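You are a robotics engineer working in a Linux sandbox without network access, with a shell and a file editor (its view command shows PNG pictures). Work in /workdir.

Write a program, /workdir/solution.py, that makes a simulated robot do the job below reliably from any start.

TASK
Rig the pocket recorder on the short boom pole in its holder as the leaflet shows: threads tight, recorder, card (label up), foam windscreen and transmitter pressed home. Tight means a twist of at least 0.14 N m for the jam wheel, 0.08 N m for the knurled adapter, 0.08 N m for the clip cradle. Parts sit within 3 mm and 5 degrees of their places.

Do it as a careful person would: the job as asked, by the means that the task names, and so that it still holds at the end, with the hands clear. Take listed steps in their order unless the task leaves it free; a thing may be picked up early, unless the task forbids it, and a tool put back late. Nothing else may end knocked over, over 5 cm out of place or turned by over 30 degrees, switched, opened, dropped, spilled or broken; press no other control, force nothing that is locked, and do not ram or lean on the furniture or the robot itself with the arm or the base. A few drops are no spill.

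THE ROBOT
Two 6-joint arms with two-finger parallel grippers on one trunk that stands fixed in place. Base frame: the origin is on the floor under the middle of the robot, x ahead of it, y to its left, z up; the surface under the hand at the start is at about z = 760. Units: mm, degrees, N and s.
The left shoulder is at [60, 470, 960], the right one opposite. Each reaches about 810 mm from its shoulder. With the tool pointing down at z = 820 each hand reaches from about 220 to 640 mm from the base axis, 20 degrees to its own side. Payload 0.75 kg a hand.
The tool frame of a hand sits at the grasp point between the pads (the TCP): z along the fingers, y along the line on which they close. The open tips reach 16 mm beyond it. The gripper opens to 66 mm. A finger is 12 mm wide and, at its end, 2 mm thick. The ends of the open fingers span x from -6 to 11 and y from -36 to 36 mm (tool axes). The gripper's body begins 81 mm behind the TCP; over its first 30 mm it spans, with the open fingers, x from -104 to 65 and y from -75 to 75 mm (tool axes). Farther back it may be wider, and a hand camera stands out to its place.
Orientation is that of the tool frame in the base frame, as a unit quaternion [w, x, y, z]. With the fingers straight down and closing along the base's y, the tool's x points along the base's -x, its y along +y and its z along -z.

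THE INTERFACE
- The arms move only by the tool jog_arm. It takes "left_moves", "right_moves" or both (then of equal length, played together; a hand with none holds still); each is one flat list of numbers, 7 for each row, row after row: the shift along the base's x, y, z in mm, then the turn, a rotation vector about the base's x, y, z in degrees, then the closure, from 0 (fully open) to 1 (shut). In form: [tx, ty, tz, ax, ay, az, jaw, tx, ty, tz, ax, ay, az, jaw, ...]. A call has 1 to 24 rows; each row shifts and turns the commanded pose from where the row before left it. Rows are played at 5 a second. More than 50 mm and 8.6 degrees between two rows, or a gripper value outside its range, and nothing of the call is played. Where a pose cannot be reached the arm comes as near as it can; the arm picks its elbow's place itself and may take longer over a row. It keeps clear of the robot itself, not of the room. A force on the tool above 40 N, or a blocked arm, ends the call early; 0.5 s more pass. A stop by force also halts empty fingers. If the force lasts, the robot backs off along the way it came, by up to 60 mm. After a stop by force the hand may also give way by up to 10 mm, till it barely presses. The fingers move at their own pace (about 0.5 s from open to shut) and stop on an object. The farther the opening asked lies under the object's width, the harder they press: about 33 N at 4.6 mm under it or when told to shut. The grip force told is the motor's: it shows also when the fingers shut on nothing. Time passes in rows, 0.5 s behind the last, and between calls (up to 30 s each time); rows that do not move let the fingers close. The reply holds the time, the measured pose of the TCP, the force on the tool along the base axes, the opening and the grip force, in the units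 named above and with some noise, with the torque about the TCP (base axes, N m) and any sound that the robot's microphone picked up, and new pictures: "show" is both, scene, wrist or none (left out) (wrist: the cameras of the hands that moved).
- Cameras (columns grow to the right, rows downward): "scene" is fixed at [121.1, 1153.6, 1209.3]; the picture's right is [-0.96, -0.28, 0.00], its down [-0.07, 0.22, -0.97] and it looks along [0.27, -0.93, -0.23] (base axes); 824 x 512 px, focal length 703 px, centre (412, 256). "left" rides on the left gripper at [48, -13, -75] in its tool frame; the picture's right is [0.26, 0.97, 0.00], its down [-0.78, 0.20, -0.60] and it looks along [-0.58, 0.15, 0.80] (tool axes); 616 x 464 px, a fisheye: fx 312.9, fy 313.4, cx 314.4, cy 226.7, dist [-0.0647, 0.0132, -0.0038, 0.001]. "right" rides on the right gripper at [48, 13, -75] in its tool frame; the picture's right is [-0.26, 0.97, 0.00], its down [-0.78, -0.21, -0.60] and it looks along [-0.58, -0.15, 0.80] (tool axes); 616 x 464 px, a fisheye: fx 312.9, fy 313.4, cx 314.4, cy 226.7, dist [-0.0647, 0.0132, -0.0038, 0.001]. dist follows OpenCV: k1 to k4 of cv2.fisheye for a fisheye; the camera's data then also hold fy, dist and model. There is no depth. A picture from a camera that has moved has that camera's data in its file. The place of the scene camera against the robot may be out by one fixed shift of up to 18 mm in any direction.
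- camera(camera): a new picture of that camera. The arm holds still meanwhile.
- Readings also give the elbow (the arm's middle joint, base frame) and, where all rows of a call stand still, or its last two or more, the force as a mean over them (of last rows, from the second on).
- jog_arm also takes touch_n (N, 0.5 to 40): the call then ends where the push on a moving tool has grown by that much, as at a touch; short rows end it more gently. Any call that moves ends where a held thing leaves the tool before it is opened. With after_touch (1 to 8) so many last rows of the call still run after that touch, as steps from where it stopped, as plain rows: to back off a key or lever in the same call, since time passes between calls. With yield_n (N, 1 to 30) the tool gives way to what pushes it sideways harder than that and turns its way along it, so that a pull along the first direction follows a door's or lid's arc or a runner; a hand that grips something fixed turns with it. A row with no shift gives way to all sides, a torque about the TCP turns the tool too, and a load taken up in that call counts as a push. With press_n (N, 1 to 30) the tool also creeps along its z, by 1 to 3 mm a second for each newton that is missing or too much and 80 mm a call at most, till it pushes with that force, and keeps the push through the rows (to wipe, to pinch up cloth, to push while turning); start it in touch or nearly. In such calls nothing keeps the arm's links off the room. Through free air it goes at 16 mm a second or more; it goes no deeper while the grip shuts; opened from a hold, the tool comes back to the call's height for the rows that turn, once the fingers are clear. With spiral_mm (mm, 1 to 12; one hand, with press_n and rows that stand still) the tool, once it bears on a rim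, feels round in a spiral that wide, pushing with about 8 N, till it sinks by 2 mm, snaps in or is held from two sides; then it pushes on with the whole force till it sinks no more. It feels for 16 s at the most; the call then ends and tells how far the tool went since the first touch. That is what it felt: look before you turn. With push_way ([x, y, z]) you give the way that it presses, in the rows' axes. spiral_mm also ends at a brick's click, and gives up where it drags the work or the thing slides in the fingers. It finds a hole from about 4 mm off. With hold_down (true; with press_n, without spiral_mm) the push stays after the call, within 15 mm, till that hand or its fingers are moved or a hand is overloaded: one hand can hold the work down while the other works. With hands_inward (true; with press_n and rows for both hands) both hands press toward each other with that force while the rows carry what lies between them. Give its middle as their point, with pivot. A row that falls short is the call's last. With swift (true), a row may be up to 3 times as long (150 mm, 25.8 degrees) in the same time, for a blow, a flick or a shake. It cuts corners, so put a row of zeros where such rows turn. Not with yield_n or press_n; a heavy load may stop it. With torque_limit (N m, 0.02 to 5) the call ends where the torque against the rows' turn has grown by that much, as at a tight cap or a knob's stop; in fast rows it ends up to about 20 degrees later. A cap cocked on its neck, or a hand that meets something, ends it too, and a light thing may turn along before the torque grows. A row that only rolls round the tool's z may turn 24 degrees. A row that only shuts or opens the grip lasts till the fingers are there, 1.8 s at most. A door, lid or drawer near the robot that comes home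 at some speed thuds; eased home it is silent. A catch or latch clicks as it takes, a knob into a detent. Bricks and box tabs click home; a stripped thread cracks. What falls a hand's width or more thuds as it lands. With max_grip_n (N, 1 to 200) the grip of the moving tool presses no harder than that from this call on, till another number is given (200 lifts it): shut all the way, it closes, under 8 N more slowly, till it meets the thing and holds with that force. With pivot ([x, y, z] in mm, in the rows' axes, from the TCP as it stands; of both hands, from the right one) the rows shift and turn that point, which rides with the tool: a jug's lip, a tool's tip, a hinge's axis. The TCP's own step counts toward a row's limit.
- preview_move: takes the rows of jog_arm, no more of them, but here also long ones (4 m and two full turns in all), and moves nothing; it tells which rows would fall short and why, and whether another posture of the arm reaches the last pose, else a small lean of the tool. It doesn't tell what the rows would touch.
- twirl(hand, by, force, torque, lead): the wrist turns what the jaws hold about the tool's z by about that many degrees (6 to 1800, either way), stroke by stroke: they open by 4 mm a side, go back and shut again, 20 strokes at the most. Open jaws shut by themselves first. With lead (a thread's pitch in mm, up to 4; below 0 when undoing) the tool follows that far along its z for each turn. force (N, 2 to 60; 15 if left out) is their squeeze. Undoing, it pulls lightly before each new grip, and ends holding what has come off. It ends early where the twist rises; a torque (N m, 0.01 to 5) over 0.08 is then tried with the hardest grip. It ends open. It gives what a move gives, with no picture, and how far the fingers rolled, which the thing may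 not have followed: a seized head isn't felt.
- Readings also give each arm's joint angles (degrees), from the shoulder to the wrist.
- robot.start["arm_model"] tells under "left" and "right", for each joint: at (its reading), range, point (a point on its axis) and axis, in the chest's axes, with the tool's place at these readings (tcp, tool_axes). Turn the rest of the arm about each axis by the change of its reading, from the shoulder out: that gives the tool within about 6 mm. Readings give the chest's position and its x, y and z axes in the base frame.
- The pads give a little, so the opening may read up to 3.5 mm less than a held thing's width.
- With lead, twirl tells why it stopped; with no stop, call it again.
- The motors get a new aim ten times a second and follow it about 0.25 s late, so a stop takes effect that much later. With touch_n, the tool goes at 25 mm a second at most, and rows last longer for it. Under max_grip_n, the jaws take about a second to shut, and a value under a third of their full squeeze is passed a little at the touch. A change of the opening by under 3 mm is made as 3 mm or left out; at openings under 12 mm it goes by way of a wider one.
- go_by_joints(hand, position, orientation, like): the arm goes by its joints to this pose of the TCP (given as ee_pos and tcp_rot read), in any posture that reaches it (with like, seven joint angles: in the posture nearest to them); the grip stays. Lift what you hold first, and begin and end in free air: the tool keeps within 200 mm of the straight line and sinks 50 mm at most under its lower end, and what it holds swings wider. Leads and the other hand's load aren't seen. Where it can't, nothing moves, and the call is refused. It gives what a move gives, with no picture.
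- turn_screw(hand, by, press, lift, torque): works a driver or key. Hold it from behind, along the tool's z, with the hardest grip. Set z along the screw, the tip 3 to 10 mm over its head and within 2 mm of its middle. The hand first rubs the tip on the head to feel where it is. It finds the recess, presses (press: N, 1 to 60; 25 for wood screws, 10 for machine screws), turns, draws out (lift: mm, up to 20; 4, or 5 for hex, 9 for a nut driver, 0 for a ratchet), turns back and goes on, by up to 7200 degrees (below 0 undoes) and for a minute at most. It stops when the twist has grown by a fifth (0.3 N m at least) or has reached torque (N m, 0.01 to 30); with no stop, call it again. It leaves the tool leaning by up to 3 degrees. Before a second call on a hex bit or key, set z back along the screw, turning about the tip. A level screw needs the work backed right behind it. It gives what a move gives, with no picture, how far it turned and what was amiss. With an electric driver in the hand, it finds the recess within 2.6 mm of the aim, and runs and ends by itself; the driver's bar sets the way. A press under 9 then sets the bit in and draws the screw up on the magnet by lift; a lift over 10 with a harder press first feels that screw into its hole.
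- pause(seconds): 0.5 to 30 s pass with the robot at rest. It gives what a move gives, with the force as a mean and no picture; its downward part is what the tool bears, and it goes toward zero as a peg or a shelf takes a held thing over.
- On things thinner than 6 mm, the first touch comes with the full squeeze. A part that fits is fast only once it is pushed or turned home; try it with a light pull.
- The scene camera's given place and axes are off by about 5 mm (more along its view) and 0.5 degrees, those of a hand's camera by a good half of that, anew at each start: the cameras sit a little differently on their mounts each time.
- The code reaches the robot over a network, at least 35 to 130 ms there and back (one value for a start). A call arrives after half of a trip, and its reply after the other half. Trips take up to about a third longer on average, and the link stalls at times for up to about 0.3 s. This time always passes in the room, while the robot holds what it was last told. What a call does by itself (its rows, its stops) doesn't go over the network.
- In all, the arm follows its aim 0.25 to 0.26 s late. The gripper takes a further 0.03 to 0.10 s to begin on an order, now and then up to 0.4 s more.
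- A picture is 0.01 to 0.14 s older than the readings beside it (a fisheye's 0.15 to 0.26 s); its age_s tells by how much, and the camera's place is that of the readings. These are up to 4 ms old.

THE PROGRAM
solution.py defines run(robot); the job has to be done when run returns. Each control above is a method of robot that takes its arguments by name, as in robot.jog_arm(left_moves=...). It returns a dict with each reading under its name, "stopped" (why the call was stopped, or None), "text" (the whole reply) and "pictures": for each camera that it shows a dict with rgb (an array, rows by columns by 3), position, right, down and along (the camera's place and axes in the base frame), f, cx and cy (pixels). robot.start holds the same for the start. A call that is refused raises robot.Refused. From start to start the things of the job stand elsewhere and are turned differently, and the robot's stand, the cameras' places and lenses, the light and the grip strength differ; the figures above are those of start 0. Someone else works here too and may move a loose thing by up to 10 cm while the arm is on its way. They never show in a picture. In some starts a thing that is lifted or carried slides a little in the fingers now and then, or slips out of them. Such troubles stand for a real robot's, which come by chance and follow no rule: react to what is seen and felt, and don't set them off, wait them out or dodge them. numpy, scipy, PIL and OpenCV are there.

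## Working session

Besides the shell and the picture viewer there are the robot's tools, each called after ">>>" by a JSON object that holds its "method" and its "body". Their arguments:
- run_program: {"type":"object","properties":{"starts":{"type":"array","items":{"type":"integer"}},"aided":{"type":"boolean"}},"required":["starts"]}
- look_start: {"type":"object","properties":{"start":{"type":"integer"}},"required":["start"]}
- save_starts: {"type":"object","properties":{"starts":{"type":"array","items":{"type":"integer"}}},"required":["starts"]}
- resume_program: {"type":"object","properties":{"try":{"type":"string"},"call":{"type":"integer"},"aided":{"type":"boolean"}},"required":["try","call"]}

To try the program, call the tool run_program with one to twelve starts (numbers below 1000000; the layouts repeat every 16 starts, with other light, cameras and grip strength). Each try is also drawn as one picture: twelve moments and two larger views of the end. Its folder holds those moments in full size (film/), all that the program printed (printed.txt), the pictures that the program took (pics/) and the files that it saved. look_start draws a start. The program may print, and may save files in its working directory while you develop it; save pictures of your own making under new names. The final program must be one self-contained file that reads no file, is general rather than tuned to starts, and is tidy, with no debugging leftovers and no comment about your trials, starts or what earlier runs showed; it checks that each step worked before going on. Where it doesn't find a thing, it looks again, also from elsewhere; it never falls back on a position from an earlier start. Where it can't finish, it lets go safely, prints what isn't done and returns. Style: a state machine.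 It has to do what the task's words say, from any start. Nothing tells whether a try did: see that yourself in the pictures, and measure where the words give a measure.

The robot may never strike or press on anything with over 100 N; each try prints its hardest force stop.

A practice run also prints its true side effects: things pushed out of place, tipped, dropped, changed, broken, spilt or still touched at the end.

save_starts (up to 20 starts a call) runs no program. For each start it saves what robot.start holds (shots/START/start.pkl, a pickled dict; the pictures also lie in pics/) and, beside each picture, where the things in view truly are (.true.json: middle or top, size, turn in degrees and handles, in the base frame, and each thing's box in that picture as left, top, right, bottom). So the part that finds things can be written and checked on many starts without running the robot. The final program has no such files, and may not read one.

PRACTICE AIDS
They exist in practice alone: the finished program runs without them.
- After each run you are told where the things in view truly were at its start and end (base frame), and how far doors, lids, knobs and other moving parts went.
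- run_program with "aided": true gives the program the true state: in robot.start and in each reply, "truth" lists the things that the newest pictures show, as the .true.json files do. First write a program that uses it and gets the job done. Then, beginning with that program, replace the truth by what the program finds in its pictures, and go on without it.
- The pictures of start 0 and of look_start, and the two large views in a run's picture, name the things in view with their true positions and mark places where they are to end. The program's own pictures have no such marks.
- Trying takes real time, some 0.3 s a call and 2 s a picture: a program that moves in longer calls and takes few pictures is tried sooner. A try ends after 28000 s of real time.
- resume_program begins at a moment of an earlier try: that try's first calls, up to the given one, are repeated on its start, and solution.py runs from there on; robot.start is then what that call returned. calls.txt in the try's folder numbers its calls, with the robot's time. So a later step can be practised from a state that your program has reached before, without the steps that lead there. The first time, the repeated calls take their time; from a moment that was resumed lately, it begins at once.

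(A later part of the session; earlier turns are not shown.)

```bash
cd /workdir; cat src/80_* src/85_* src/90_*
```

```text
# ----------------------------------------------------------------------------------------------------------------------
# The threads
# ----------------------------------------------------------------------------------------------------------------------
class Thread:
    """Heights of a part's lower face: on the screw's end, where the thread begins, and when it is tight."""

    def __init__(self, rim, home, turns, pitch):
        self.rim, self.home, self.pitch = rim, home, pitch
        self.entry = home + turns * pitch


ADAPTER_HOME = STUD_SHOULDER + WHEEL_HEIGHT
THREADS = {"wheel": Thread(STUD_TOP, STUD_SHOULDER, 4, 1.59),
           "adapter": Thread(STUD_TOP, ADAPTER_HOME, 3, 1.59),
           "cradle": Thread(ADAPTER_HOME + ADAPTER_HEIGHT + 0.3, ADAPTER_HOME + ADAPTER_BODY, 4, 1.27)}
TWISTS = {"wheel": 0.25, "adapter": 0.12}
CRADLE_YAW, FIRST_TURN, STROKE_STEP = 180.0, 60.0, 7.5
CRANK_SPOT = np.array([35.0, -33.0, CRADLE_FLOOR + 6.0])
CRANK_FORCE = 14.5


class Screwer(Handler):
    def __init__(self, robot):
        super().__init__(robot)
        self.to_turn, self.fitted = {}, set()

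    def on_stud(self, height, yaw=0.0, offset=(0.0, 0.0)):
        return flat(*(self.parts["stud"][:2, 3] + offset), height, yaw)

    def fit_near(self, pictures, pieces, frame, spread, covers=()):
        """A fit from the expected place; if that is poor, the best of fits from other places and turns."""
        fit = Fit(pictures, pieces, frame, spread, (14, 10, 7, 5, 3, 2, 2), covers)
        if fit.quality < 0.45:
            guesses = [shifted(frame, shift) for shift in corners(np.arange(-24, 25, 8), np.arange(-24, 25, 8), (0,))]
            guesses += [swung(frame, self.parts["stud"][:3, 3], yaw * EZ) for yaw in range(10, 360, 10)]
            other = max((Fit(pictures, pieces, guess, spread, (14, 10, 7, 5, 3, 2, 2), covers) for guess in guesses),
                        key=lambda other: other.quality)
            if other.quality > fit.quality + 0.1:
                return other
        return fit

    def move_stud(self, place):
        shift = np.r_[place[:2], 0.0] - self.on_stud(0.0)[:3, 3]
        for name in ("holder", "stud", *self.to_turn):
            self.parts[name] = shifted(self.parts[name], shift)

    def measure_stud(self, below):
        """Find the stud's axis from close by, with the parts that are tight on it."""
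        pieces = SHAPES["stud"][1::2] if "adapter" in below else SHAPES["stud"]
        for name in below:
            pieces = pieces + moved(SHAPES[name], pose(THREADS[name].home * EZ))
        pictures = []
        for _ in range(3):
            pictures = self.views(self.on_stud(98.0)[:3, 3], 140.0, 2, pictures, elevation=35.0, without=("stud", *below))
            fit = self.fit_near(pictures, pieces, self.on_stud(0.0), loose((3.0, 3.0, 0.5), (0.1, 0.1, 0.5)))
            note('stud', fit.frame[:3, 3], round(fit.quality, 2))
            if fit.quality > 0.3:
                return self.move_stud(fit.frame[:3, 3])
        raise Trouble("the stud was not seen")

    def start_thread(self, name):
        """Set a part on the screw's end and turn it till a light pull shows that it has caught."""
        thread = THREADS[name]
        below = list(THREADS)[:list(THREADS).index(name)]
        self.measure_stud(below)
        steps = ((thread.rim + 25.0, 0.0), (thread.rim, 0.0), (thread.entry, FIRST_TURN / 2), (thread.entry, FIRST_TURN))
        yaws = [CRADLE_YAW] if name == "cradle" else np.arange(0.0, 360.0, 15.0)
        hand, way = self.fetch(name, np.array([[self.on_stud(z, yaw - turned) for z, turned in steps] for yaw in yaws]))

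        def at(height, turned=0.0, offset=(0.0, 0.0)):
            return self.on_stud(height, yaw_of(way[0]) - turned, offset) @ inverse(hand.seat)

        first = max(thread.entry, thread.rim - 2.5)
        self.travel(hand, hand.calibration.joints(at(thread.rim + 18.0)))
        for attempt in range(6):
            offset = self.random.normal(0.0, 0.3 * attempt, 2)
            self.inspect(hand)
            hand.slide(at(thread.rim + 6.0), 4.0)
            hand.settle(at(thread.rim + 3.5, 0.0, offset), hand.seat[:3, 3], across=0.5, along=1.5)
            sh(hand, 'over')
            for circles in ((), (2.4,), (2.4, 3.6)):
                hand.plunge(at(first - 1.5, 0.0, offset), hand.seat[:3, 3], -EZ, circles)
                self.inspect(hand)
                sh(hand, 'plunged')
                if hand.part[2, 3] < (first + 1.0 if circles else thread.rim - 2.5):
                    break
            offset = hand.part[:2, 3] - self.parts["stud"][:2, 3]
            if hand.part[2, 3] < thread.rim + 0.3:
                for _ in range(4 * (first > thread.entry)):
                    hand.push(at(thread.entry, 0.0, offset), hand.seat[:3, 3], -EZ, 1.0, lead=3.0)
                    sh(hand, 'sunk')
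                    if hand.part[2, 3] < thread.entry + 1.0:
                        break
                low = max(thread.entry, hand.part[2, 3] - 2.0) - 1.5
                hand.follow(hand.joints(np.array([at(low, turned, offset) for turned in np.linspace(0, FIRST_TURN, 11)])),
                            free=False)
                sh(hand, 'turned')
                low = hand.part[2, 3]
                hand.plunge(shifted(hand.tool, 7.0 * EZ), hand.seat[:3, 3], EZ)
                self.inspect(hand)
                sh(hand, 'pulled')
                if hand.part[2, 3] < min(low + 3.0, thread.entry + 3.5):
                    self.move_stud(self.on_stud(0.0, 0.0, 0.5 * offset)[:3, 3])
                    self.to_turn[name] = 360.0 * (thread.entry - thread.home) / thread.pitch - FIRST_TURN
                    self.release(hand)
                    self.parts[name] = self.on_stud(thread.entry, yaw_of(self.parts[name]))
                    return
            hand.slide(shifted(hand.tool, (thread.rim + 10.0 - hand.part[2, 3]) * EZ), 4.0)
            hand.slide(at(thread.rim + 12.0))
        raise Trouble("the %s did not catch its thread" % name)

    def measure_height(self, name):
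        """Look at a part on the stud from the side, and tell how far it stands over its seat."""
        frame, pictures = self.parts[name], []
        for _ in range(2):
            pictures = self.views(apply(frame, middle_of(name)), 150.0, 2, pictures, elevation=35.0,
                                  without=("stud", *THREADS))
            fit = self.fit_near(pictures, SHAPES[name], frame, loose(3.0, (0.3, 0.3, 8.0)))
            note('height', name, fit.frame[:3, 3], round(yaw_of(fit.frame), 1), round(fit.quality, 2))
            if fit.quality > 0.3:
                self.move_stud(fit.frame[:3, 3])
                self.parts[name] = flat(*fit.frame[:3, 3], yaw_of(fit.frame))
                return fit.frame[2, 3] - THREADS[name].home
        raise Lost("the %s was not seen on the stud" % name)

    def sweep(self, name):
        """The hand and the tool frames of the best clockwise stroke round a part that is down on the stud."""
        azimuths = -STROKE_STEP * np.arange(48 + 20)
        boxes, best = self.boxes(name, "stud"), (-np.inf, None, None)
        centre = self.on_stud(THREADS[name].home)
        for hand in self.hands.values():
            for lean, spin, _ in corners(np.arange(0, 56, 5), (0, 180), (0,)):
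                turns = tool_turns(azimuths, lean, spin)
                tools = centre @ (pinches(4.6 * EZ, turns, 6.5) if name == "wheel" else ring_grips(turns, 1.5, ADAPTER_BODY))
                ease = self.ease(hand, np.stack([tools[:-1], tools[1:]], axis=1), WIDTHS[name] + 13.0, boxes)
                q = hand.calibration.joints(tools)
                ease[np.abs(np.diff(q, axis=0)).max(axis=1) > 20.0] = -np.inf
                for count in (20, 16, 12, 8, 6):
                    worst = np.lib.stride_tricks.sliding_window_view(ease, count).min(axis=1)
                    for first in np.argsort(-worst)[:6]:
                        score = worst[first] + 0.1 * count - lean / 30.0
                        entry = np.array([tools[first] @ pose((0.0, 0.0, -40.0)), tools[first]])
                        if score > best[0] and np.isfinite(self.ease(hand, entry[None], OPEN, boxes)[0]):
                            best = (score, hand, tools[first:first + count + 1])
        if best[1] is None:
            raise Trouble("no hand can turn the " + name)
        return best[1:]

    def stroke(self, hand, name, tools, friction):
        """Turn the gripped part along a stroke, in short steps where its seat may be near. True once it is tight."""
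        index = firm = 0
        while index < len(tools) - 1:
            part = tools[index + 1:index + (7 if self.to_turn[name] > 150.0 and not firm else 2)]
            if not hand.follow(hand.joints(part), free=False) or not hand.holds(name):
                raise Trouble("the fingers lost the " + name)
            index, self.to_turn[name] = index + len(part), self.to_turn[name] - STROKE_STEP * len(part)
            if hand.twist - friction > TWISTS[name]:
                hand.wait(3)
            firm = firm + 1 if hand.twist - friction > TWISTS[name] else 0
            TW.append(hand.twist - friction)
            if firm == (1 if name == "wheel" else 3):
                return True
        return False

    def run_down(self, name):
        """Turn wheel or adapter stroke by stroke, till it stands a twist well over the one asked."""
        thread, pad, wide = THREADS[name], np.array([PAD, 0.0, 10.0]), WIDTHS[name] + 13.0
        self.measure_height(name)
        hand, stroke = self.sweep(name)

        def tools():
            rise = thread.pitch * max(0.0, self.to_turn[name]) / 360.0
            return shifted(stroke, rise * (1.0 if name == "wheel" else 0.5) * EZ)

        note('sweep', name, hand.side, len(stroke) - 1, 'lean', round(180 - tilt_of(stroke[0])))
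        self.travel(hand, hand.calibration.joints(tools()[0] @ pose((0.0, 0.0, -40.0))), wide)
        hand.look()
        hand.slide(tools()[0], 6.0)
        friction = []
        for part in np.array_split(tools()[1:], 6):
            hand.follow(hand.joints(part))
            friction.append(hand.twist)
        note('friction', np.array2string(np.array(friction), precision=2))
        tight = False
        while not tight:
            if self.to_turn[name] < -720.0:
                self.to_turn[name] = 0.0
                raise Trouble("the %s did not come tight" % name)
            hand.follow(hand.joints(tools()[-2::-1]))
            hand.settle(tools()[0], pad, across=1.0, along=1.2)
            hand.grip(0.0, 13.0 if name == "wheel" else 200.0)
            tight = self.stroke(hand, name, tools(), np.median(friction))
            note('stroke', CALLS[0], round(self.to_turn[name]), (100 * np.array(TW)).round().astype(int), hand.gap, TW.clear())
            hand.relax()
            hand.grip(wide)
        self.parts[name] = self.on_stud(thread.home)
        self.withdraw(hand)
        if self.measure_height(name) > 1.3:
            raise Trouble("the %s is not down on its seat" % name)

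    def crank_grip(self, riders):
        """The hand and its orientation with which the shut finger tips best go round the stud."""
        azimuth, lean, spin = corners(np.arange(-90, 91, 15), np.arange(0, 51, 5), (0, 180)).T
        turns = tool_turns(azimuth, lean, spin)
        spots = [apply(self.on_stud(THREADS["cradle"].entry, yaw), CRANK_SPOT) for yaw in range(0, 360, 30)]
        tools = pinches(np.array(spots + [spots[-1] + 30.0 * EZ]), turns[:, None], 0.0)
        boxes = self.boxes("stud", *THREADS, *riders)
        scores = {side: self.ease(hand, tools, 0.0, boxes) - lean / 20.0 - spin / 900.0 for side, hand in self.hands.items()}
        side = max(scores, key=lambda side: scores[side].max())
        if not np.isfinite(scores[side].max()):
            raise Trouble("no hand can turn the cradle")
        return self.hands[side], turns[scores[side].argmax()]

    def crank(self, top, riders):
        """Drive the cradle round with the shut finger tips against the outside of a wing, till it stands a firm push."""
        thread, tip = THREADS["cradle"], np.array([PAD, 0.0, TIP - 3.0])
        hand, rotation = self.crank_grip(riders)
        note('crank', hand.side, 'lean', round(180 - tilt_of(pose(rotation=rotation))), 'top', top)
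        start = yaw = yaw_of(self.parts["cradle"]) + 40.0

        def at(yaw, above=0.0):
            height = max(thread.home, top + thread.pitch * (yaw - start) / 360.0)
            return pinches(apply(self.on_stud(height + above, yaw), CRANK_SPOT), rotation, 0.0)

        self.travel(hand, hand.calibration.joints(at(yaw, 30.0)), 0.0)
        hand.look()
        hand.settle(at(yaw, 18.0), tip, across=1.5)
        hand.slide(at(yaw), 5.0)
        force = 2.0
        while force <= CRANK_FORCE:
            if start - yaw > 2100.0:
                raise Trouble("the cradle did not come tight")
            yaws = yaw - np.array([0.5, 1.0]) * (12.0 if force == 2.0 else 2.0)
            hand.follow(hand.joints(np.array([at(yaw) for yaw in yaws])), free=False, rest=int(force > 2.0),
                        strain=hand.strain(tip, -force * about(2, yaws)[:, :, 0]))
            here, there = (apply(tool, tip) - self.parts["stud"][:3, 3] for tool in (hand.tool, at(yaw)))
            gone = math.degrees(np.angle(complex(*there[:2]) / complex(*here[:2])))
            if force > 2.0 or gone < 3.0: note('crank', CALLS[0], round(yaw), round(gone, 1), force, here, hand.force)
            yaw, force = yaw - gone, 2.0 if gone > (3.0 if force == 2.0 else 6.0) else force + 2.5
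        hand.relax()
        hand.slide(at(yaw + 20.0), 4.0)
        hand.slide(shifted(hand.tool, 30.0 * EZ))
        change = self.on_stud(thread.home, yaw) @ inverse(self.parts["cradle"])
        for name in riders:
            self.parts[name] = change @ self.parts[name]

    def tighten_cradle(self):
        """At its stop the cradle lies along the pole."""
        home = THREADS["cradle"].home
        self.crank(home + self.measure_height("cradle") - 1.0, ("cradle",))
        if self.measure_height("cradle") > 3.0 or abs(wrap(yaw_of(self.parts["cradle"]) - CRADLE_YAW)) > 6.0:
            raise Trouble("the cradle is not at its stop")
        self.parts["cradle"][2, 3] = home
# ----------------------------------------------------------------------------------------------------------------------
# The push fits
# ----------------------------------------------------------------------------------------------------------------------
class Port:
    """Where a part sits on its host, how far it goes in along its -z, the push that starts it and the hardest push."""

    def __init__(self, host, home, depth, touch, force):
        self.host, self.home, self.depth, self.touch, self.force = host, home, depth, touch, force


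PORTS = {"recorder": Port("cradle", pose((0.0, 9.3, CRADLE_FLOOR + 1.2)), 17.8, 2.0, 28.0),
         "card": Port("recorder", pose(SLOT - 24.4 * EX, np.column_stack([EY, EZ, EX])), 24.4, 1.5, 10.0),
         "foam": Port("recorder", pose((0.0, 57.3, 15.0), np.column_stack([-EX, EZ, EY])), 23.5, 2.5, 13.0),
         "transmitter": Port("recorder", pose(JACK + 13.8 * EY, np.column_stack([EX, EZ, -EY])), 13.8, 3.0, 14.0)}
# What is tried each time that a part stands at the rim of its port: a share of the starting push, and circles to rub in.
FEELING = ((0.0, ()), (0.3, ()), (1.0, ()), (1.0, (1.2,)), (1.0, (1.2, 2.4)), (1.4, (1.2,)), (1.4, ()))


class Rigger(Screwer):
    def home(self, name):
        return self.parts[PORTS[name].host] @ PORTS[name].home

    def aimed(self, hand, out, offset=(0.0, 0.0)):
        """The tool frame that holds the load so far out of its home."""
        return self.home(hand.load) @ pose((*offset, out)) @ inverse(hand.seat)

    def standing(self, name, frame):
        """How far a part stands out of its home, and how far beside the way there."""
        place = (inverse(self.home(name)) @ frame)[:3, 3]
        return place[2], norm(place[:2])

    def sight(self, hand):
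        """Look at the load and at its port in one picture."""
        picture, name = self.inspect(hand), hand.load
        if name in PORT_MARKS:
            seen = picture.tool @ inverse(hand.tool)
            fit = Fit([picture], PORT_MARKS[name], seen @ self.parts["recorder"], loose(1.0, 0.05), (7, 5, 3, 2, 2),
                      [(SHAPES[name], picture.tool @ hand.seat)])
            note('sight', step_to(seen @ self.parts["recorder"], fit.frame), round(fit.quality, 2), round(fit.seen, 2))
            if fit.quality > 0.3 and fit.seen > 0.4:
                self.parts["recorder"] = inverse(seen) @ fit.frame

    def feel_in(self, hand, offset):
        """Move the load on toward its port, and feel round for the mouth where it meets the rim. True once it is in."""
        name, port, point, way = hand.load, PORTS[hand.load], hand.seat[:3, 3], -self.home(hand.load)[:3, 2]
        stands, out = 0, self.standing(name, hand.part)[0]
        while stands < len(FEELING):
            share, circles = FEELING[stands]
            force = share * port.touch * (out < port.depth + 3.0)
            if port.depth - 2.0 < out < port.depth + (2.5 if stands else 1.0):
                hand.plunge(self.aimed(hand, out - 1.0, offset), point, way, circles, force)
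            else:
                hand.push(self.aimed(hand, 0.0, offset), point, way, force, np.clip(abs(out - port.depth), 2.0, 3.5))
            rel(self, hand, 'enter %g %g' % (force, len(circles)))
            before, (out, beside) = out, self.standing(name, hand.part)
            stands += before - out < 0.6
            if out < port.depth - 4.0:
                self.inspect(hand)
                out, beside = self.standing(name, hand.part)
                if out < port.depth - 3.0:
                    return beside < 4.0
                stands += 1
        return False

    def enter(self, hand):
        """Bring the load into the mouth of its port."""
        depth, way = PORTS[hand.load].depth, -self.home(hand.load)[:3, 2]
        self.travel(hand, hand.calibration.joints(self.aimed(hand, depth + 22.0)))
        self.sight(hand)
        for attempt in range(4):
            offset = self.random.normal(0.0, 0.4 * attempt, 2)
            hand.slide(self.aimed(hand, depth + 12.0), 4.0)
            self.sight(hand)
            hand.settle(self.aimed(hand, depth + 7.0), hand.seat[:3, 3], way, across=0.6, tries=4)
            self.sight(hand)
            hand.settle(self.aimed(hand, depth + 4.0, offset), hand.seat[:3, 3], way, across=0.4, tries=4)
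            rel(self, hand, 'near')
            if self.feel_in(hand, offset):
                return
            hand.relax()
            hand.slide(shifted(hand.tool, (self.standing(hand.load, hand.part)[0] - depth - 12.0) * way), 4.0, free=False)
        raise Trouble("the %s did not go into its place" % hand.load)

    def press(self, hand):
        """Push the load on, harder where it stands, till it snaps, leaves its way or stands the hardest push."""
        name, port, way = hand.load, PORTS[hand.load], -self.home(hand.load)[:3, 2]
        force, snaps, (out, beside) = 0.5 * port.touch, hand.snaps, self.standing(name, hand.part)
        while force <= port.force and out > -4.0 and beside < 4.5:
            hand.push(self.aimed(hand, 0.0), hand.seat[:3, 3], way, force, np.clip(out, 1.0, 3.0))
            rel(self, hand, 'press %g' % force)
            if hand.snaps > snaps:
                return True
            before, (out, beside) = out, self.standing(name, hand.part)
            force += port.force / 10.0 * (before - out < 0.7)
        return False

    def measure_recorder(self):
        """Look at the recorder in its cradle, and take the cradle's turn from it."""
        frame, pictures = self.parts["recorder"], []
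        for _ in range(2):
            pictures = self.views(apply(frame, middle_of("recorder")), 160.0, 2, pictures, elevation=50.0,
                                  without=("cradle", *PORTS))
            covers = [(SHAPES[name], frame @ PORTS[name].home) for name in self.fitted - {"recorder"}]
            fit = self.fit_near(pictures, SHAPES["recorder"], frame, loose((2.0, 2.0, 3.0), (1.5, 1.5, 4.0)), covers)
            note('recorder', step_to(self.home("recorder"), fit.frame), round(yaw_of(fit.frame), 1), round(fit.quality, 2))
            if fit.quality > 0.25:
                for name in self.fitted - {"recorder"}:
                    self.parts[name] = fit.frame @ inverse(frame) @ self.parts[name]
                self.parts["recorder"] = fit.frame
                self.parts["cradle"] = self.on_stud(THREADS["cradle"].home, yaw_of(fit.frame))
                return pictures
        raise Lost("the recorder was not seen in the cradle")

    def measure_fit(self, name):
        """Look at a part in its port, and tell how far it stands out of its home."""
        pictures = self.measure_recorder()
        if name == "recorder":
            return self.standing(name, self.parts[name])[0]
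        frame, pictures = self.home(name) @ pose(max(0.0, self.standing(name, self.parts[name])[0]) * EZ), []
        for _ in range(2):
            pictures = self.views(apply(frame, 28.0 * EZ if name == "card" else middle_of(name)), 150.0, 2, pictures,
                                  elevation=50.0, without=("cradle", "recorder", name))
            fit = max((Fit(pictures, SHAPES[name], frame @ pose(out * EZ), loose((1.5, 1.5, 3.0), 1.5),
                           (14, 10, 7, 5, 3, 2, 2), [(SHAPES["recorder"], self.parts["recorder"])])
                       for out in (0.0, -5.0, 5.0, 10.0)), key=lambda fit: fit.quality)
            note('fit', name, step_to(self.home(name), fit.frame), round(fit.quality, 2))
            if fit.quality > 0.25:
                self.parts[name] = fit.frame
                return self.standing(name, fit.frame)[0]
        raise Lost("the %s was not seen in its place" % name)

    def insert(self, name):
        """Fetch a part and start it in its port."""
        port = PORTS[name]
        self.fitted.discard(name)
        way = [self.home(name) @ pose(out * EZ) for out in (port.depth + 22.0, port.depth, 0.0)]
        self.enter(self.fetch(name, np.array([way]), (port.host, "cradle"))[0])

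    def press_home(self, name):
        """Press a started part home, taking hold of it anew if need be, and see that it is there."""
        hand, grip = self.holds[name]
        again = not hand.load
        if again:
            self.measure_fit(name)
            self.take(hand, name, grip)
        snapped = self.press(hand)
        self.release(hand)
        self.fitted.add(name)
        out = self.measure_fit(name)
        if out > (2.5 if snapped else 1.2 if again else -np.inf):
            raise Trouble("the %s is not home" % name)

    def snug(self):
        """A push on the recorder may have undone the cradle a little: if so, turn it tight again."""
        if abs(wrap(yaw_of(self.parts["recorder"]) - CRADLE_YAW)) > 2.5:
            self.crank(THREADS["cradle"].home, ("cradle", *self.fitted))
            self.measure_recorder()
            if abs(wrap(yaw_of(self.parts["recorder"]) - CRADLE_YAW)) > 4.0:
                raise Trouble("the cradle is not at its stop")
# ----------------------------------------------------------------------------------------------------------------------
# The state machine
# ----------------------------------------------------------------------------------------------------------------------
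# State: (action, its arguments, the next state, the state to go back to if the part is not where it was put).
STATES = {
    "find the parts": (Rigger.take_stock, (), "start the wheel", None),
    "start the wheel": (Rigger.start_thread, ("wheel",), "tighten the wheel", None),
    "tighten the wheel": (Rigger.run_down, ("wheel",), "start the adapter", "start the wheel"),
    "start the adapter": (Rigger.start_thread, ("adapter",), "tighten the adapter", None),
    "tighten the adapter": (Rigger.run_down, ("adapter",), "start the cradle", "start the adapter"),
    "start the cradle": (Rigger.start_thread, ("cradle",), "tighten the cradle", None),
    "tighten the cradle": (Rigger.tighten_cradle, (), "set in the recorder", "start the cradle"),
    "set in the recorder": (Rigger.insert, ("recorder",), "press the recorder home", None),
    "press the recorder home": (Rigger.press_home, ("recorder",), "set in the card", "set in the recorder"),
    "set in the card": (Rigger.insert, ("card",), "press the card home", None),
    "press the card home": (Rigger.press_home, ("card",), "keep the cradle tight", "set in the card"),
    "keep the cradle tight": (Rigger.snug, (), "set on the foam", None),
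    "set on the foam": (Rigger.insert, ("foam",), "press the foam home", None),
    "press the foam home": (Rigger.press_home, ("foam",), "set in the transmitter", "set on the foam"),
    "set in the transmitter": (Rigger.insert, ("transmitter",), "press the transmitter home", None),
    "press the transmitter home": (Rigger.press_home, ("transmitter",), "leave the cradle tight", "set in the transmitter"),
    "leave the cradle tight": (Rigger.snug, (), None, None),
}
TRIES = 5


def work(rigger, state):
    """Go through the states; a state that fails is tried again. Gives the state that could not be done, if any."""
    failures = dict.fromkeys(STATES, 0)
    while state:
        action, arguments, following, earlier = STATES[state]
        enter_state(rigger, state)
        try:
            action(rigger, *arguments)
            state = following
        except Trouble as trouble:
            print("%s: %s" % (state, trouble))
            note('TROUBLE', CALLS[0], state, trouble)
            failures[state] += 1
            rigger.let_go(keep=failures[state] % 2 == 1 and failures[state] < TRIES)
            if failures[state] == TRIES:
                return state
            if isinstance(trouble, Lost) and earlier:
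                state = earlier
    return None


def run(robot):
    rigger = Rigger(robot)
    stuck = work(rigger, "find the parts")
    rigger.clear_hands()
    print("Not done: " + ", ".join(list(STATES)[list(STATES).index(stuck):]) if stuck else "The recorder is rigged.")
```

```bash
cd /workdir/dev; cat build.py rec.py x.py ed.py s.sh n.sh lib.py t21.py t22.py
```

```text
import glob,sys,base64,zlib
parts=[open(f).read() for f in sorted(glob.glob('/workdir/src/*.py'))]
for f in sys.argv[1:]:
    if ':' in f:
        run,call=f.split(':'); d=glob.glob(f'/workdir/runs/{run}*')[0]
        parts.append('RESUMED_AT=%s\nSTATE=%r'%(call,base64.b64encode(zlib.compress(open(f'{d}/state_{call}.pkl','rb').read())).decode()))
    else: parts.append(open(f).read())
open('/workdir/solution.py','w').write('\n\n\n'.join(p.strip('\n') for p in parts)+'\n')
import pickle, time, traceback
LOG = []
_out = open('notes.txt', 'w')
np.set_printoptions(linewidth=200, suppress=True, precision=1)


def note(*a):
    print(*a, file=_out, flush=True)


_look = Hand.look


def _logged_look(self, cells=0):
    guess = self.tool @ self.calibration.mount
    p = _look(self, cells)
    LOG.append(dict(side=self.side, rgb=p.rgb, lens=dict(f=p.focal[0], fy=p.focal[1], cx=p.centre[0], cy=p.centre[1], dist=p.dist),
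                    frame=p.frame, tool=p.tool, located=p.located, gap=self.gap, gain=self.gain, q=self.q, load=self.load, seat=self.seat,
                    call=CALLS[0], time=self.time))
    note('look', len(LOG) - 1, 'call', CALLS[0], self.side, p.located, small_steps(guess, p.frame))
    return p


Hand.look = _logged_look
CALLS = [0]


class Counted:
    def __init__(self, robot):
        self.robot, self.start, self.Refused = robot, robot.start, robot.Refused

    def __getattr__(self, name):
        def call(**k):
            CALLS[0] += 1
            r = getattr(self.robot, name)(**k)
            self.__dict__['last'] = r
            t = [l for l in r['text'].split('\n') if not (l.startswith(('time', 'left_', 'right_', 'chest', 'stops so')) or 'joints allow' in l)]
            if name != 'camera' and (t or r.get('stopped')):
                note('   call', CALLS[0], name, r.get('stopped'), t)
            return r
        return call


def dump():
    for e in LOG:
        if not isinstance(e['rgb'], bytes):
            e['rgb'] = cv2.imencode('.png', e['rgb'])[1].tobytes()
    pickle.dump(LOG, open('log.pkl', 'wb'))
    pickle.dump(READS, open('reads.pkl', 'wb'))


_run = run


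def experiment(robot):
    ROBOT.append(robot)
    if 'STATE' in globals():
        B = restore(robot, STATE)
        B.__class__ = Rigger
        print('stuck', work(B, B.extra['state']))
        for side in list(B.out): B.park(B.hands[side])
    else:
        _run(robot)


ROBOT, TW = [], []


def enter_state(B, state):
    B.extra = dict(state=state)
    if CALLS[0] and 'truth' in ROBOT[0].start:
        r = ROBOT[0].camera(camera=list(B.out)[0])
        for t in r.get('truth', []):
            if t['name'] in [NAMES[k] for k in NAMES if k in PREVIOUS[0]]: note('   TRUE', t['name'], t['centre'], t['yaw'], t['tilt'])
    PREVIOUS[0] = state
    checkpoint(B, state + ' t=%d' % max(h.time for h in B.hands.values()))


PREVIOUS = ['']


def run(robot):
    try:
        experiment(Counted(robot))
    except Exception:
        note(traceback.format_exc())
        print(traceback.format_exc()[-600:])
    dump()


def state_of(B):
    return dict(board=B.board, parts=B.parts, fixtures=B.fixtures, out=B.out, to_turn=B.to_turn, fitted=B.fitted, holds={k: (h.side, g) for k, (h, g) in B.holds.items()}, extra=getattr(B, 'extra', {}),
                hands={s: {k: v for k, v in h.__dict__.items() if k not in ('robot', 'reply', 'calibration', 'kinematics')}
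                       | dict(cal={k: v for k, v in h.calibration.__dict__.items() if k != 'kinematics'}, kin=h.kinematics.__dict__)
                       for s, h in B.hands.items()})


def checkpoint(B, tag=''):
    pickle.dump(state_of(B), open('state_%d.pkl' % CALLS[0], 'wb'))
    note('CHECKPOINT', CALLS[0], tag)


def restore(robot, text):
    import base64, zlib
    s = pickle.loads(zlib.decompress(base64.b64decode(text)))
    B = Bench.__new__(Bench)
    B.board, B.parts, B.fixtures, B.out, B.extra = s['board'], s['parts'], s['fixtures'], s['out'], s['extra']
    B.random, B.hands, B.pictures = np.random.default_rng(1), {}, []
    for side, d in s['hands'].items():
        h = B.hands[side] = Hand.__new__(Hand)
        h.kinematics = Kinematics.__new__(Kinematics)
        h.kinematics.__dict__.update(d.pop('kin'))
        h.calibration = Calibration.__new__(Calibration)
        h.calibration.__dict__.update(d.pop('cal'), kinematics=h.kinematics)
        h.__dict__.update(d, robot=robot)
    CALLS[0] = RESUMED_AT
    B.to_turn = s.get('to_turn', {'wheel': 1380.0})
    B.fitted = s.get('fitted', set())
    B.holds = {k: (B.hands[side], g) for k, (side, g) in s.get('holds', {}).items()}
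    return B


def true_of(robot, B, name):
    for t in robot.camera(camera='scene').get('truth', []):
        if name in t['name']:
            return np.array(t['centre']) - TRUE_BOARD(robot), t['yaw'], t['tilt']


def TRUE_BOARD(robot, keep=[]):
    if not keep:
        for t in robot.start['truth'] + robot.camera(camera='scene')['truth']:
            if t['name'] == 'work board':
                keep.append(np.array([t['centre'][0], t['centre'][1], 771.0]))
    return keep[0]


READS = []
_send = Hand.send


def _logged_send(self, *a, **k):
    r = _send(self, *a, **k)
    READS.append(dict(side=self.side, call=CALLS[0], q=self.q, aim=self.aim, force=self.force, moment=self.moment, gap=self.gap))
    return r


Hand.send = _logged_send
def tr(robot, name, cam='right'):
    r = robot.camera(camera=cam)
    for t in r['truth']:
        if t['name'] in [NAMES.get(n, n) for n in name.split()]:
            note('   TRUE', t['name'], t['centre'], t['yaw'], t['tilt'])


NAMES = {'wheel': 'jam wheel', 'adapter': 'knurled adapter', 'cradle': 'clip cradle', 'recorder': 'pocket recorder', 'card': 'recorder card',
         'foam': 'foam windscreen', 'transmitter': 'plug-in transmitter', 'pole': 'short boom pole'}


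def sh(h, tag):
    note(tag, 'c', CALLS[0], 'part', (h.tool @ h.seat)[:3, 3], 'tilt %.1f' % tilt_of(h.tool @ h.seat), 'yaw %.1f' % yaw_of(h.tool @ h.seat), 'F', h.force, 'spin %.2f' % (h.moment @ h.tool[:3, 2]), 'Mz %.2f' % h.moment[2], 'gap', h.gap)


def rel(B, h, tag):
    note(tag, CALLS[0], step_to(B.home(h.load), h.part), 'F', h.force, h.gap)
def sub(f,a,b):
    f='/workdir/src/'+f if '/' not in f else f
    import glob
    f=glob.glob(f+'*')[0]
    s=open(f).read(); assert s.count(a)>=1,(f,a); open(f,'w').write(s.replace(a,b))
#!/bin/bash
# summary of a run: states with call numbers, troubles, stops
for d in /workdir/runs/${1}_*; do echo "== $(basename $d) $(grep -c CHECKPOINT $d/notes.txt) states; last: $(grep CHECKPOINT $d/notes.txt | tail -1 | cut -c12-)"; grep -e TROUBLE -e '^   call' -e Error $d/notes.txt | grep -v "None \['heard: snap'\]" | sed 's/(the readings.*//; s/; the commanded.*//' | cut -c1-${2:-150} | head -${3:-12}; done
#!/bin/bash
grep -v -e '^look.*True' -e tight/ $(ls -d /workdir/runs/${1:-}* | tail -1)/notes.txt | sed 's/np.float64//g;s/None//;s/  */ /g;s/ spin.*gap/ gap/' | cut -c1-${2:-150}
import glob,pickle,json,os,sys,time
for _f in sorted(glob.glob('/workdir/src/*.py')): exec(compile(open(_f).read(),_f,'exec'))
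from tools import sheet,save,zoom,truth,start
np.set_printoptions(linewidth=200,suppress=True,precision=2)
def told(d): return pose(d['position'],Rotation.from_matrix(np.column_stack([d['right'],d['down'],d['along']])).as_matrix())
def oldlog(run): return pickle.load(open(glob.glob(f'/workdir/runs/{run}*/log.pkl')[0],'rb'))
def pics(name='loc004'):
    out=[]
    for e in pickle.load(open(f'/workdir/dev/{name}.pkl','rb')):
        P=Picture(e['data']); P.frame=e['frame']; P.e=e; out.append(P)
    return out
def plane(P,frame,u0,u1,v0,v1,res,gamma=1.0,tick=10):
    """picture resampled on the xy plane of frame"""
    us=np.arange(u0,u1,res); vs=np.arange(v1,v0,-res); U,V=np.meshgrid(us,vs)
    px=P.pixels(apply(frame,np.stack([U,V,0*U],-1).reshape(-1,3))).reshape(U.shape+(2,)).astype(np.float32)
    im=cv2.remap(P.rgb,px[...,0],px[...,1],cv2.INTER_CUBIC); im=(255*(im/255.)**gamma).astype(np.uint8)
    for u in range(int(math.ceil(u0/tick))*tick,int(u1),tick):
        x=int((u-u0)/res); cv2.line(im,(x,0),(x,8),(255,255,0),1); cv2.putText(im,str(u),(x-10,20),0,0.38,(255,255,0),1,cv2.LINE_AA)
        for v in range(int(math.ceil(v0/tick))*tick,int(v1),tick): im[max(0,int((v1-v)/res)-1):int((v1-v)/res)+1,max(0,x-1):x+1]=(255,0,255)
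    for v in range(int(math.ceil(v0/tick))*tick,int(v1),tick):
        y=int((v1-v)/res); cv2.line(im,(0,y),(8,y),(255,255,0),1); cv2.putText(im,str(v),(10,y+4),0,0.38,(255,255,0),1,cv2.LINE_AA)
    return im
def draw(P,items,z=3,size=None,gamma=0.8,reach=2,covers=()):
    """zoomed overlay of [(pieces,frame)]"""
    Es=[Edges(P,p,f,reach,covers) for p,f in items]; Es=[e for e in Es if e.count]
    px=np.vstack([e.pixels for e in Es]) if Es else np.array([[0,0],[616,464]]); c=(px.min(0)+px.max(0))/2
    size=size or 400; z=min(6,size/(np.ptp(px,axis=0).max()+24)); o=c-size/2/z
    M=np.array([[1/z,0,o[0]],[0,1/z,o[1]]]); im=cv2.warpAffine(P.rgb,M,(size,size),flags=cv2.INTER_CUBIC|cv2.WARP_INVERSE_MAP)
    im=(255*(im/255.)**gamma).astype(np.uint8)
    for e in Es:
        for p,s,of in zip(e.pixels,e.strength,e.offset):
            u=((p-o)*z*4).round().astype(int); cv2.circle(im,tuple(map(int,u)),4,(0,255,255) if s>.25 and abs(of)<1 else (255,0,255),-1,cv2.LINE_AA,2)
    return im
def balance(P):
    g=is_green(P.soft); P.soft=P.soft*(np.array([140,180,148])/np.median(P.soft[g],axis=0)).astype(np.float32)
def rundir(run,st=None): return sorted(glob.glob(f'/workdir/runs/{run:03d}_start{st if st is not None else "*"}'))[0]
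def logpics(run,st=None):
    out=[]
    for e in pickle.load(open(rundir(run,st)+'/log.pkl','rb')):
        P=Picture(dict(rgb=cv2.imdecode(np.frombuffer(e['rgb'],np.uint8),1),**e['lens'])); P.e=e
        P.frame,P.tool,P.located=e['frame'],e['tool'],e['located']; P.soft=P.soft*e['gain']
        P.fingers=P.hidden=paint(P,finger_pieces(e['gap']),P.tool,3); out.append(P)
    return out
NAMES={'wheel':'jam wheel','adapter':'knurled adapter','cradle':'clip cradle','recorder':'pocket recorder','card':'recorder card','foam':'foam windscreen','transmitter':'plug-in transmitter'}
def true_places(st):
    T=truth(st%16); b=np.array(T['work board']['centre'],float); b[2]=771
    return {k:(np.array(T[v]['centre'])-b,T[v]['yaw'],T[v]['tilt']) for k,v in NAMES.items()}
def note(*a): print(*a)
class FakeRobot:
    def __init__(s,st): s.start=start(st)
def true_frames(st):
    T=true_places(st); out={}
    out['holder']=flat(75.3,.2,0,0); out['stud']=flat(75.3,.2,0,0)
    def put(n,up,yaw_dir,axis):
        F=resting(n,up,T[n][0][:2],0.0); d=F[:3,axis]; out[n]=squared_up(n,resting(n,up,T[n][0][:2],yaw_dir-math.degrees(math.atan2(d[1],d[0]))))
    put('wheel',EZ,0,0); put('adapter',EY,T['adapter'][1]-90,2); put('cradle',TAIL_DOWN if T['cradle'][2]>10 else EZ,T['cradle'][1]+90,1)
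    put('recorder',EZ,T['recorder'][1]+90,1); put('card',EZ,180,1); put('foam',EY,0,2); put('transmitter',EY,180,2)
    return out
def fake(st,cls=None):
    B=(cls or Handler)(FakeRobot(st)); T=truth(st); b=np.array(T['work board']['centre'],float); b[2]=771; B.board=b
    for h in B.hands.values(): h.calibration.terms[:3]=b
    B.parts=true_frames(st); B.fixtures=boxes_at(np.eye(4),[((-112,-100),(266,298),(0,16)),((-83,-67),(-300,-260),(0,14))])
    return B
def held(run,st,name):
    L=logpics(run,st); return [(i,P,L[i+1].e['seat'] if i+1<len(L) else P.e['seat']) for i,P in enumerate(L) if P.e['load']==name]
def show(ims,cols=4,labels=None): sheet(ims,cols,'/workdir/pics/a.png',labels)
from lib import *
def search_in_grip(picture, pieces, seat):
    seats = [shifted(swung(seat, (PAD, 0.0, 10.0), angle * EY), (x, 0.0, z))
             for x, z, angle in corners(np.arange(-12, 13, 4), np.arange(-8, 17, 4), np.arange(-60, 61, 12))]
    views = [Edges(picture, pieces, picture.tool @ s, 8) for s in seats]
    scores = [view.strength.sum() / (view.count + 30.0) if view.count else 0.0 for view in views]
    fits = [Fit([picture], pieces, picture.tool @ seats[i], loose_in_world(seats[i], (3.0, 0.6, 3.0), (1.5, 8.0, 1.5)), (12, 8, 5, 3, 2, 2)) for i in np.argsort(scores)[-12:]]
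    return sorted(fits, key=lambda fit: -fit.quality)
def slip(a,b):
    D=b@inverse(a); p=np.array([PAD,0,10.]); return np.r_[apply(D,p)-p,turn_of(D[:3,:3])]
if __name__=='__main__':
  ims=[];lab=[]
  for st,name,ks in ((10,'adapter',(0,1,2)),(10,'cradle',(2,3)),(3,'cradle',(2,3))):
    H=held(35,st,name); seat=H[ks[0]][1].e['seat']
    for k in ks:
        P=H[k][1]; t=time.time(); F=search_in_grip(P,held_pieces(name,P.e['gap']),seat)
        print(name,P.e['call'],round(time.time()-t,1),[(slip(seat,inverse(P.tool)@f.frame).round().astype(int).tolist(),round(f.quality,2),round(f.seen,2)) for f in F[:12:4]])
        ims.append(draw(P,[(SHAPES[name],F[0].frame)],size=300)); lab.append(P.e['call'])
  show(ims,4,lab)
from t21 import *
import multiprocessing as mp
def one(a):
    run,st=a; out=[]
    L=logpics(run,st)
    for i,P in enumerate(L):
        n=P.e['load']
        if not n or i%2: continue
        seat=P.e['seat']; pieces=held_pieces(n,P.e['gap'])
        fit = Fit([P], pieces, P.tool@seat, loose_in_world(seat, (1.0, 0.4, 1.0), (0.7, 2.0, 0.7)), (5, 3, 2, 2))
        w=search_in_grip(P,pieces,seat)[0]
        out.append((n,run,st,P.e['call'],round(fit.quality,2),round(fit.seen,2),round(w.quality,2),round(w.seen,2),slip(seat,inverse(P.tool)@w.frame)[[0,2,4]].round().astype(int).tolist()))
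    return out
if __name__=='__main__':
    cv2.setNumThreads(1)
    R=sum(mp.Pool(2).map(one,[(33,10),(33,13),(35,0),(35,8)],1),[])
    for n in WIDTHS:
        r=[x for x in R if x[0]==n]
        if r: print(n,len(r),'tight',np.percentile([x[4] for x in r],[0,25,50,100]),'gain',np.percentile([x[6]-x[4] for x in r],[0,50,75,100]))
    for x in R:
        if x[6]>x[4]+0.04: print(x)
```

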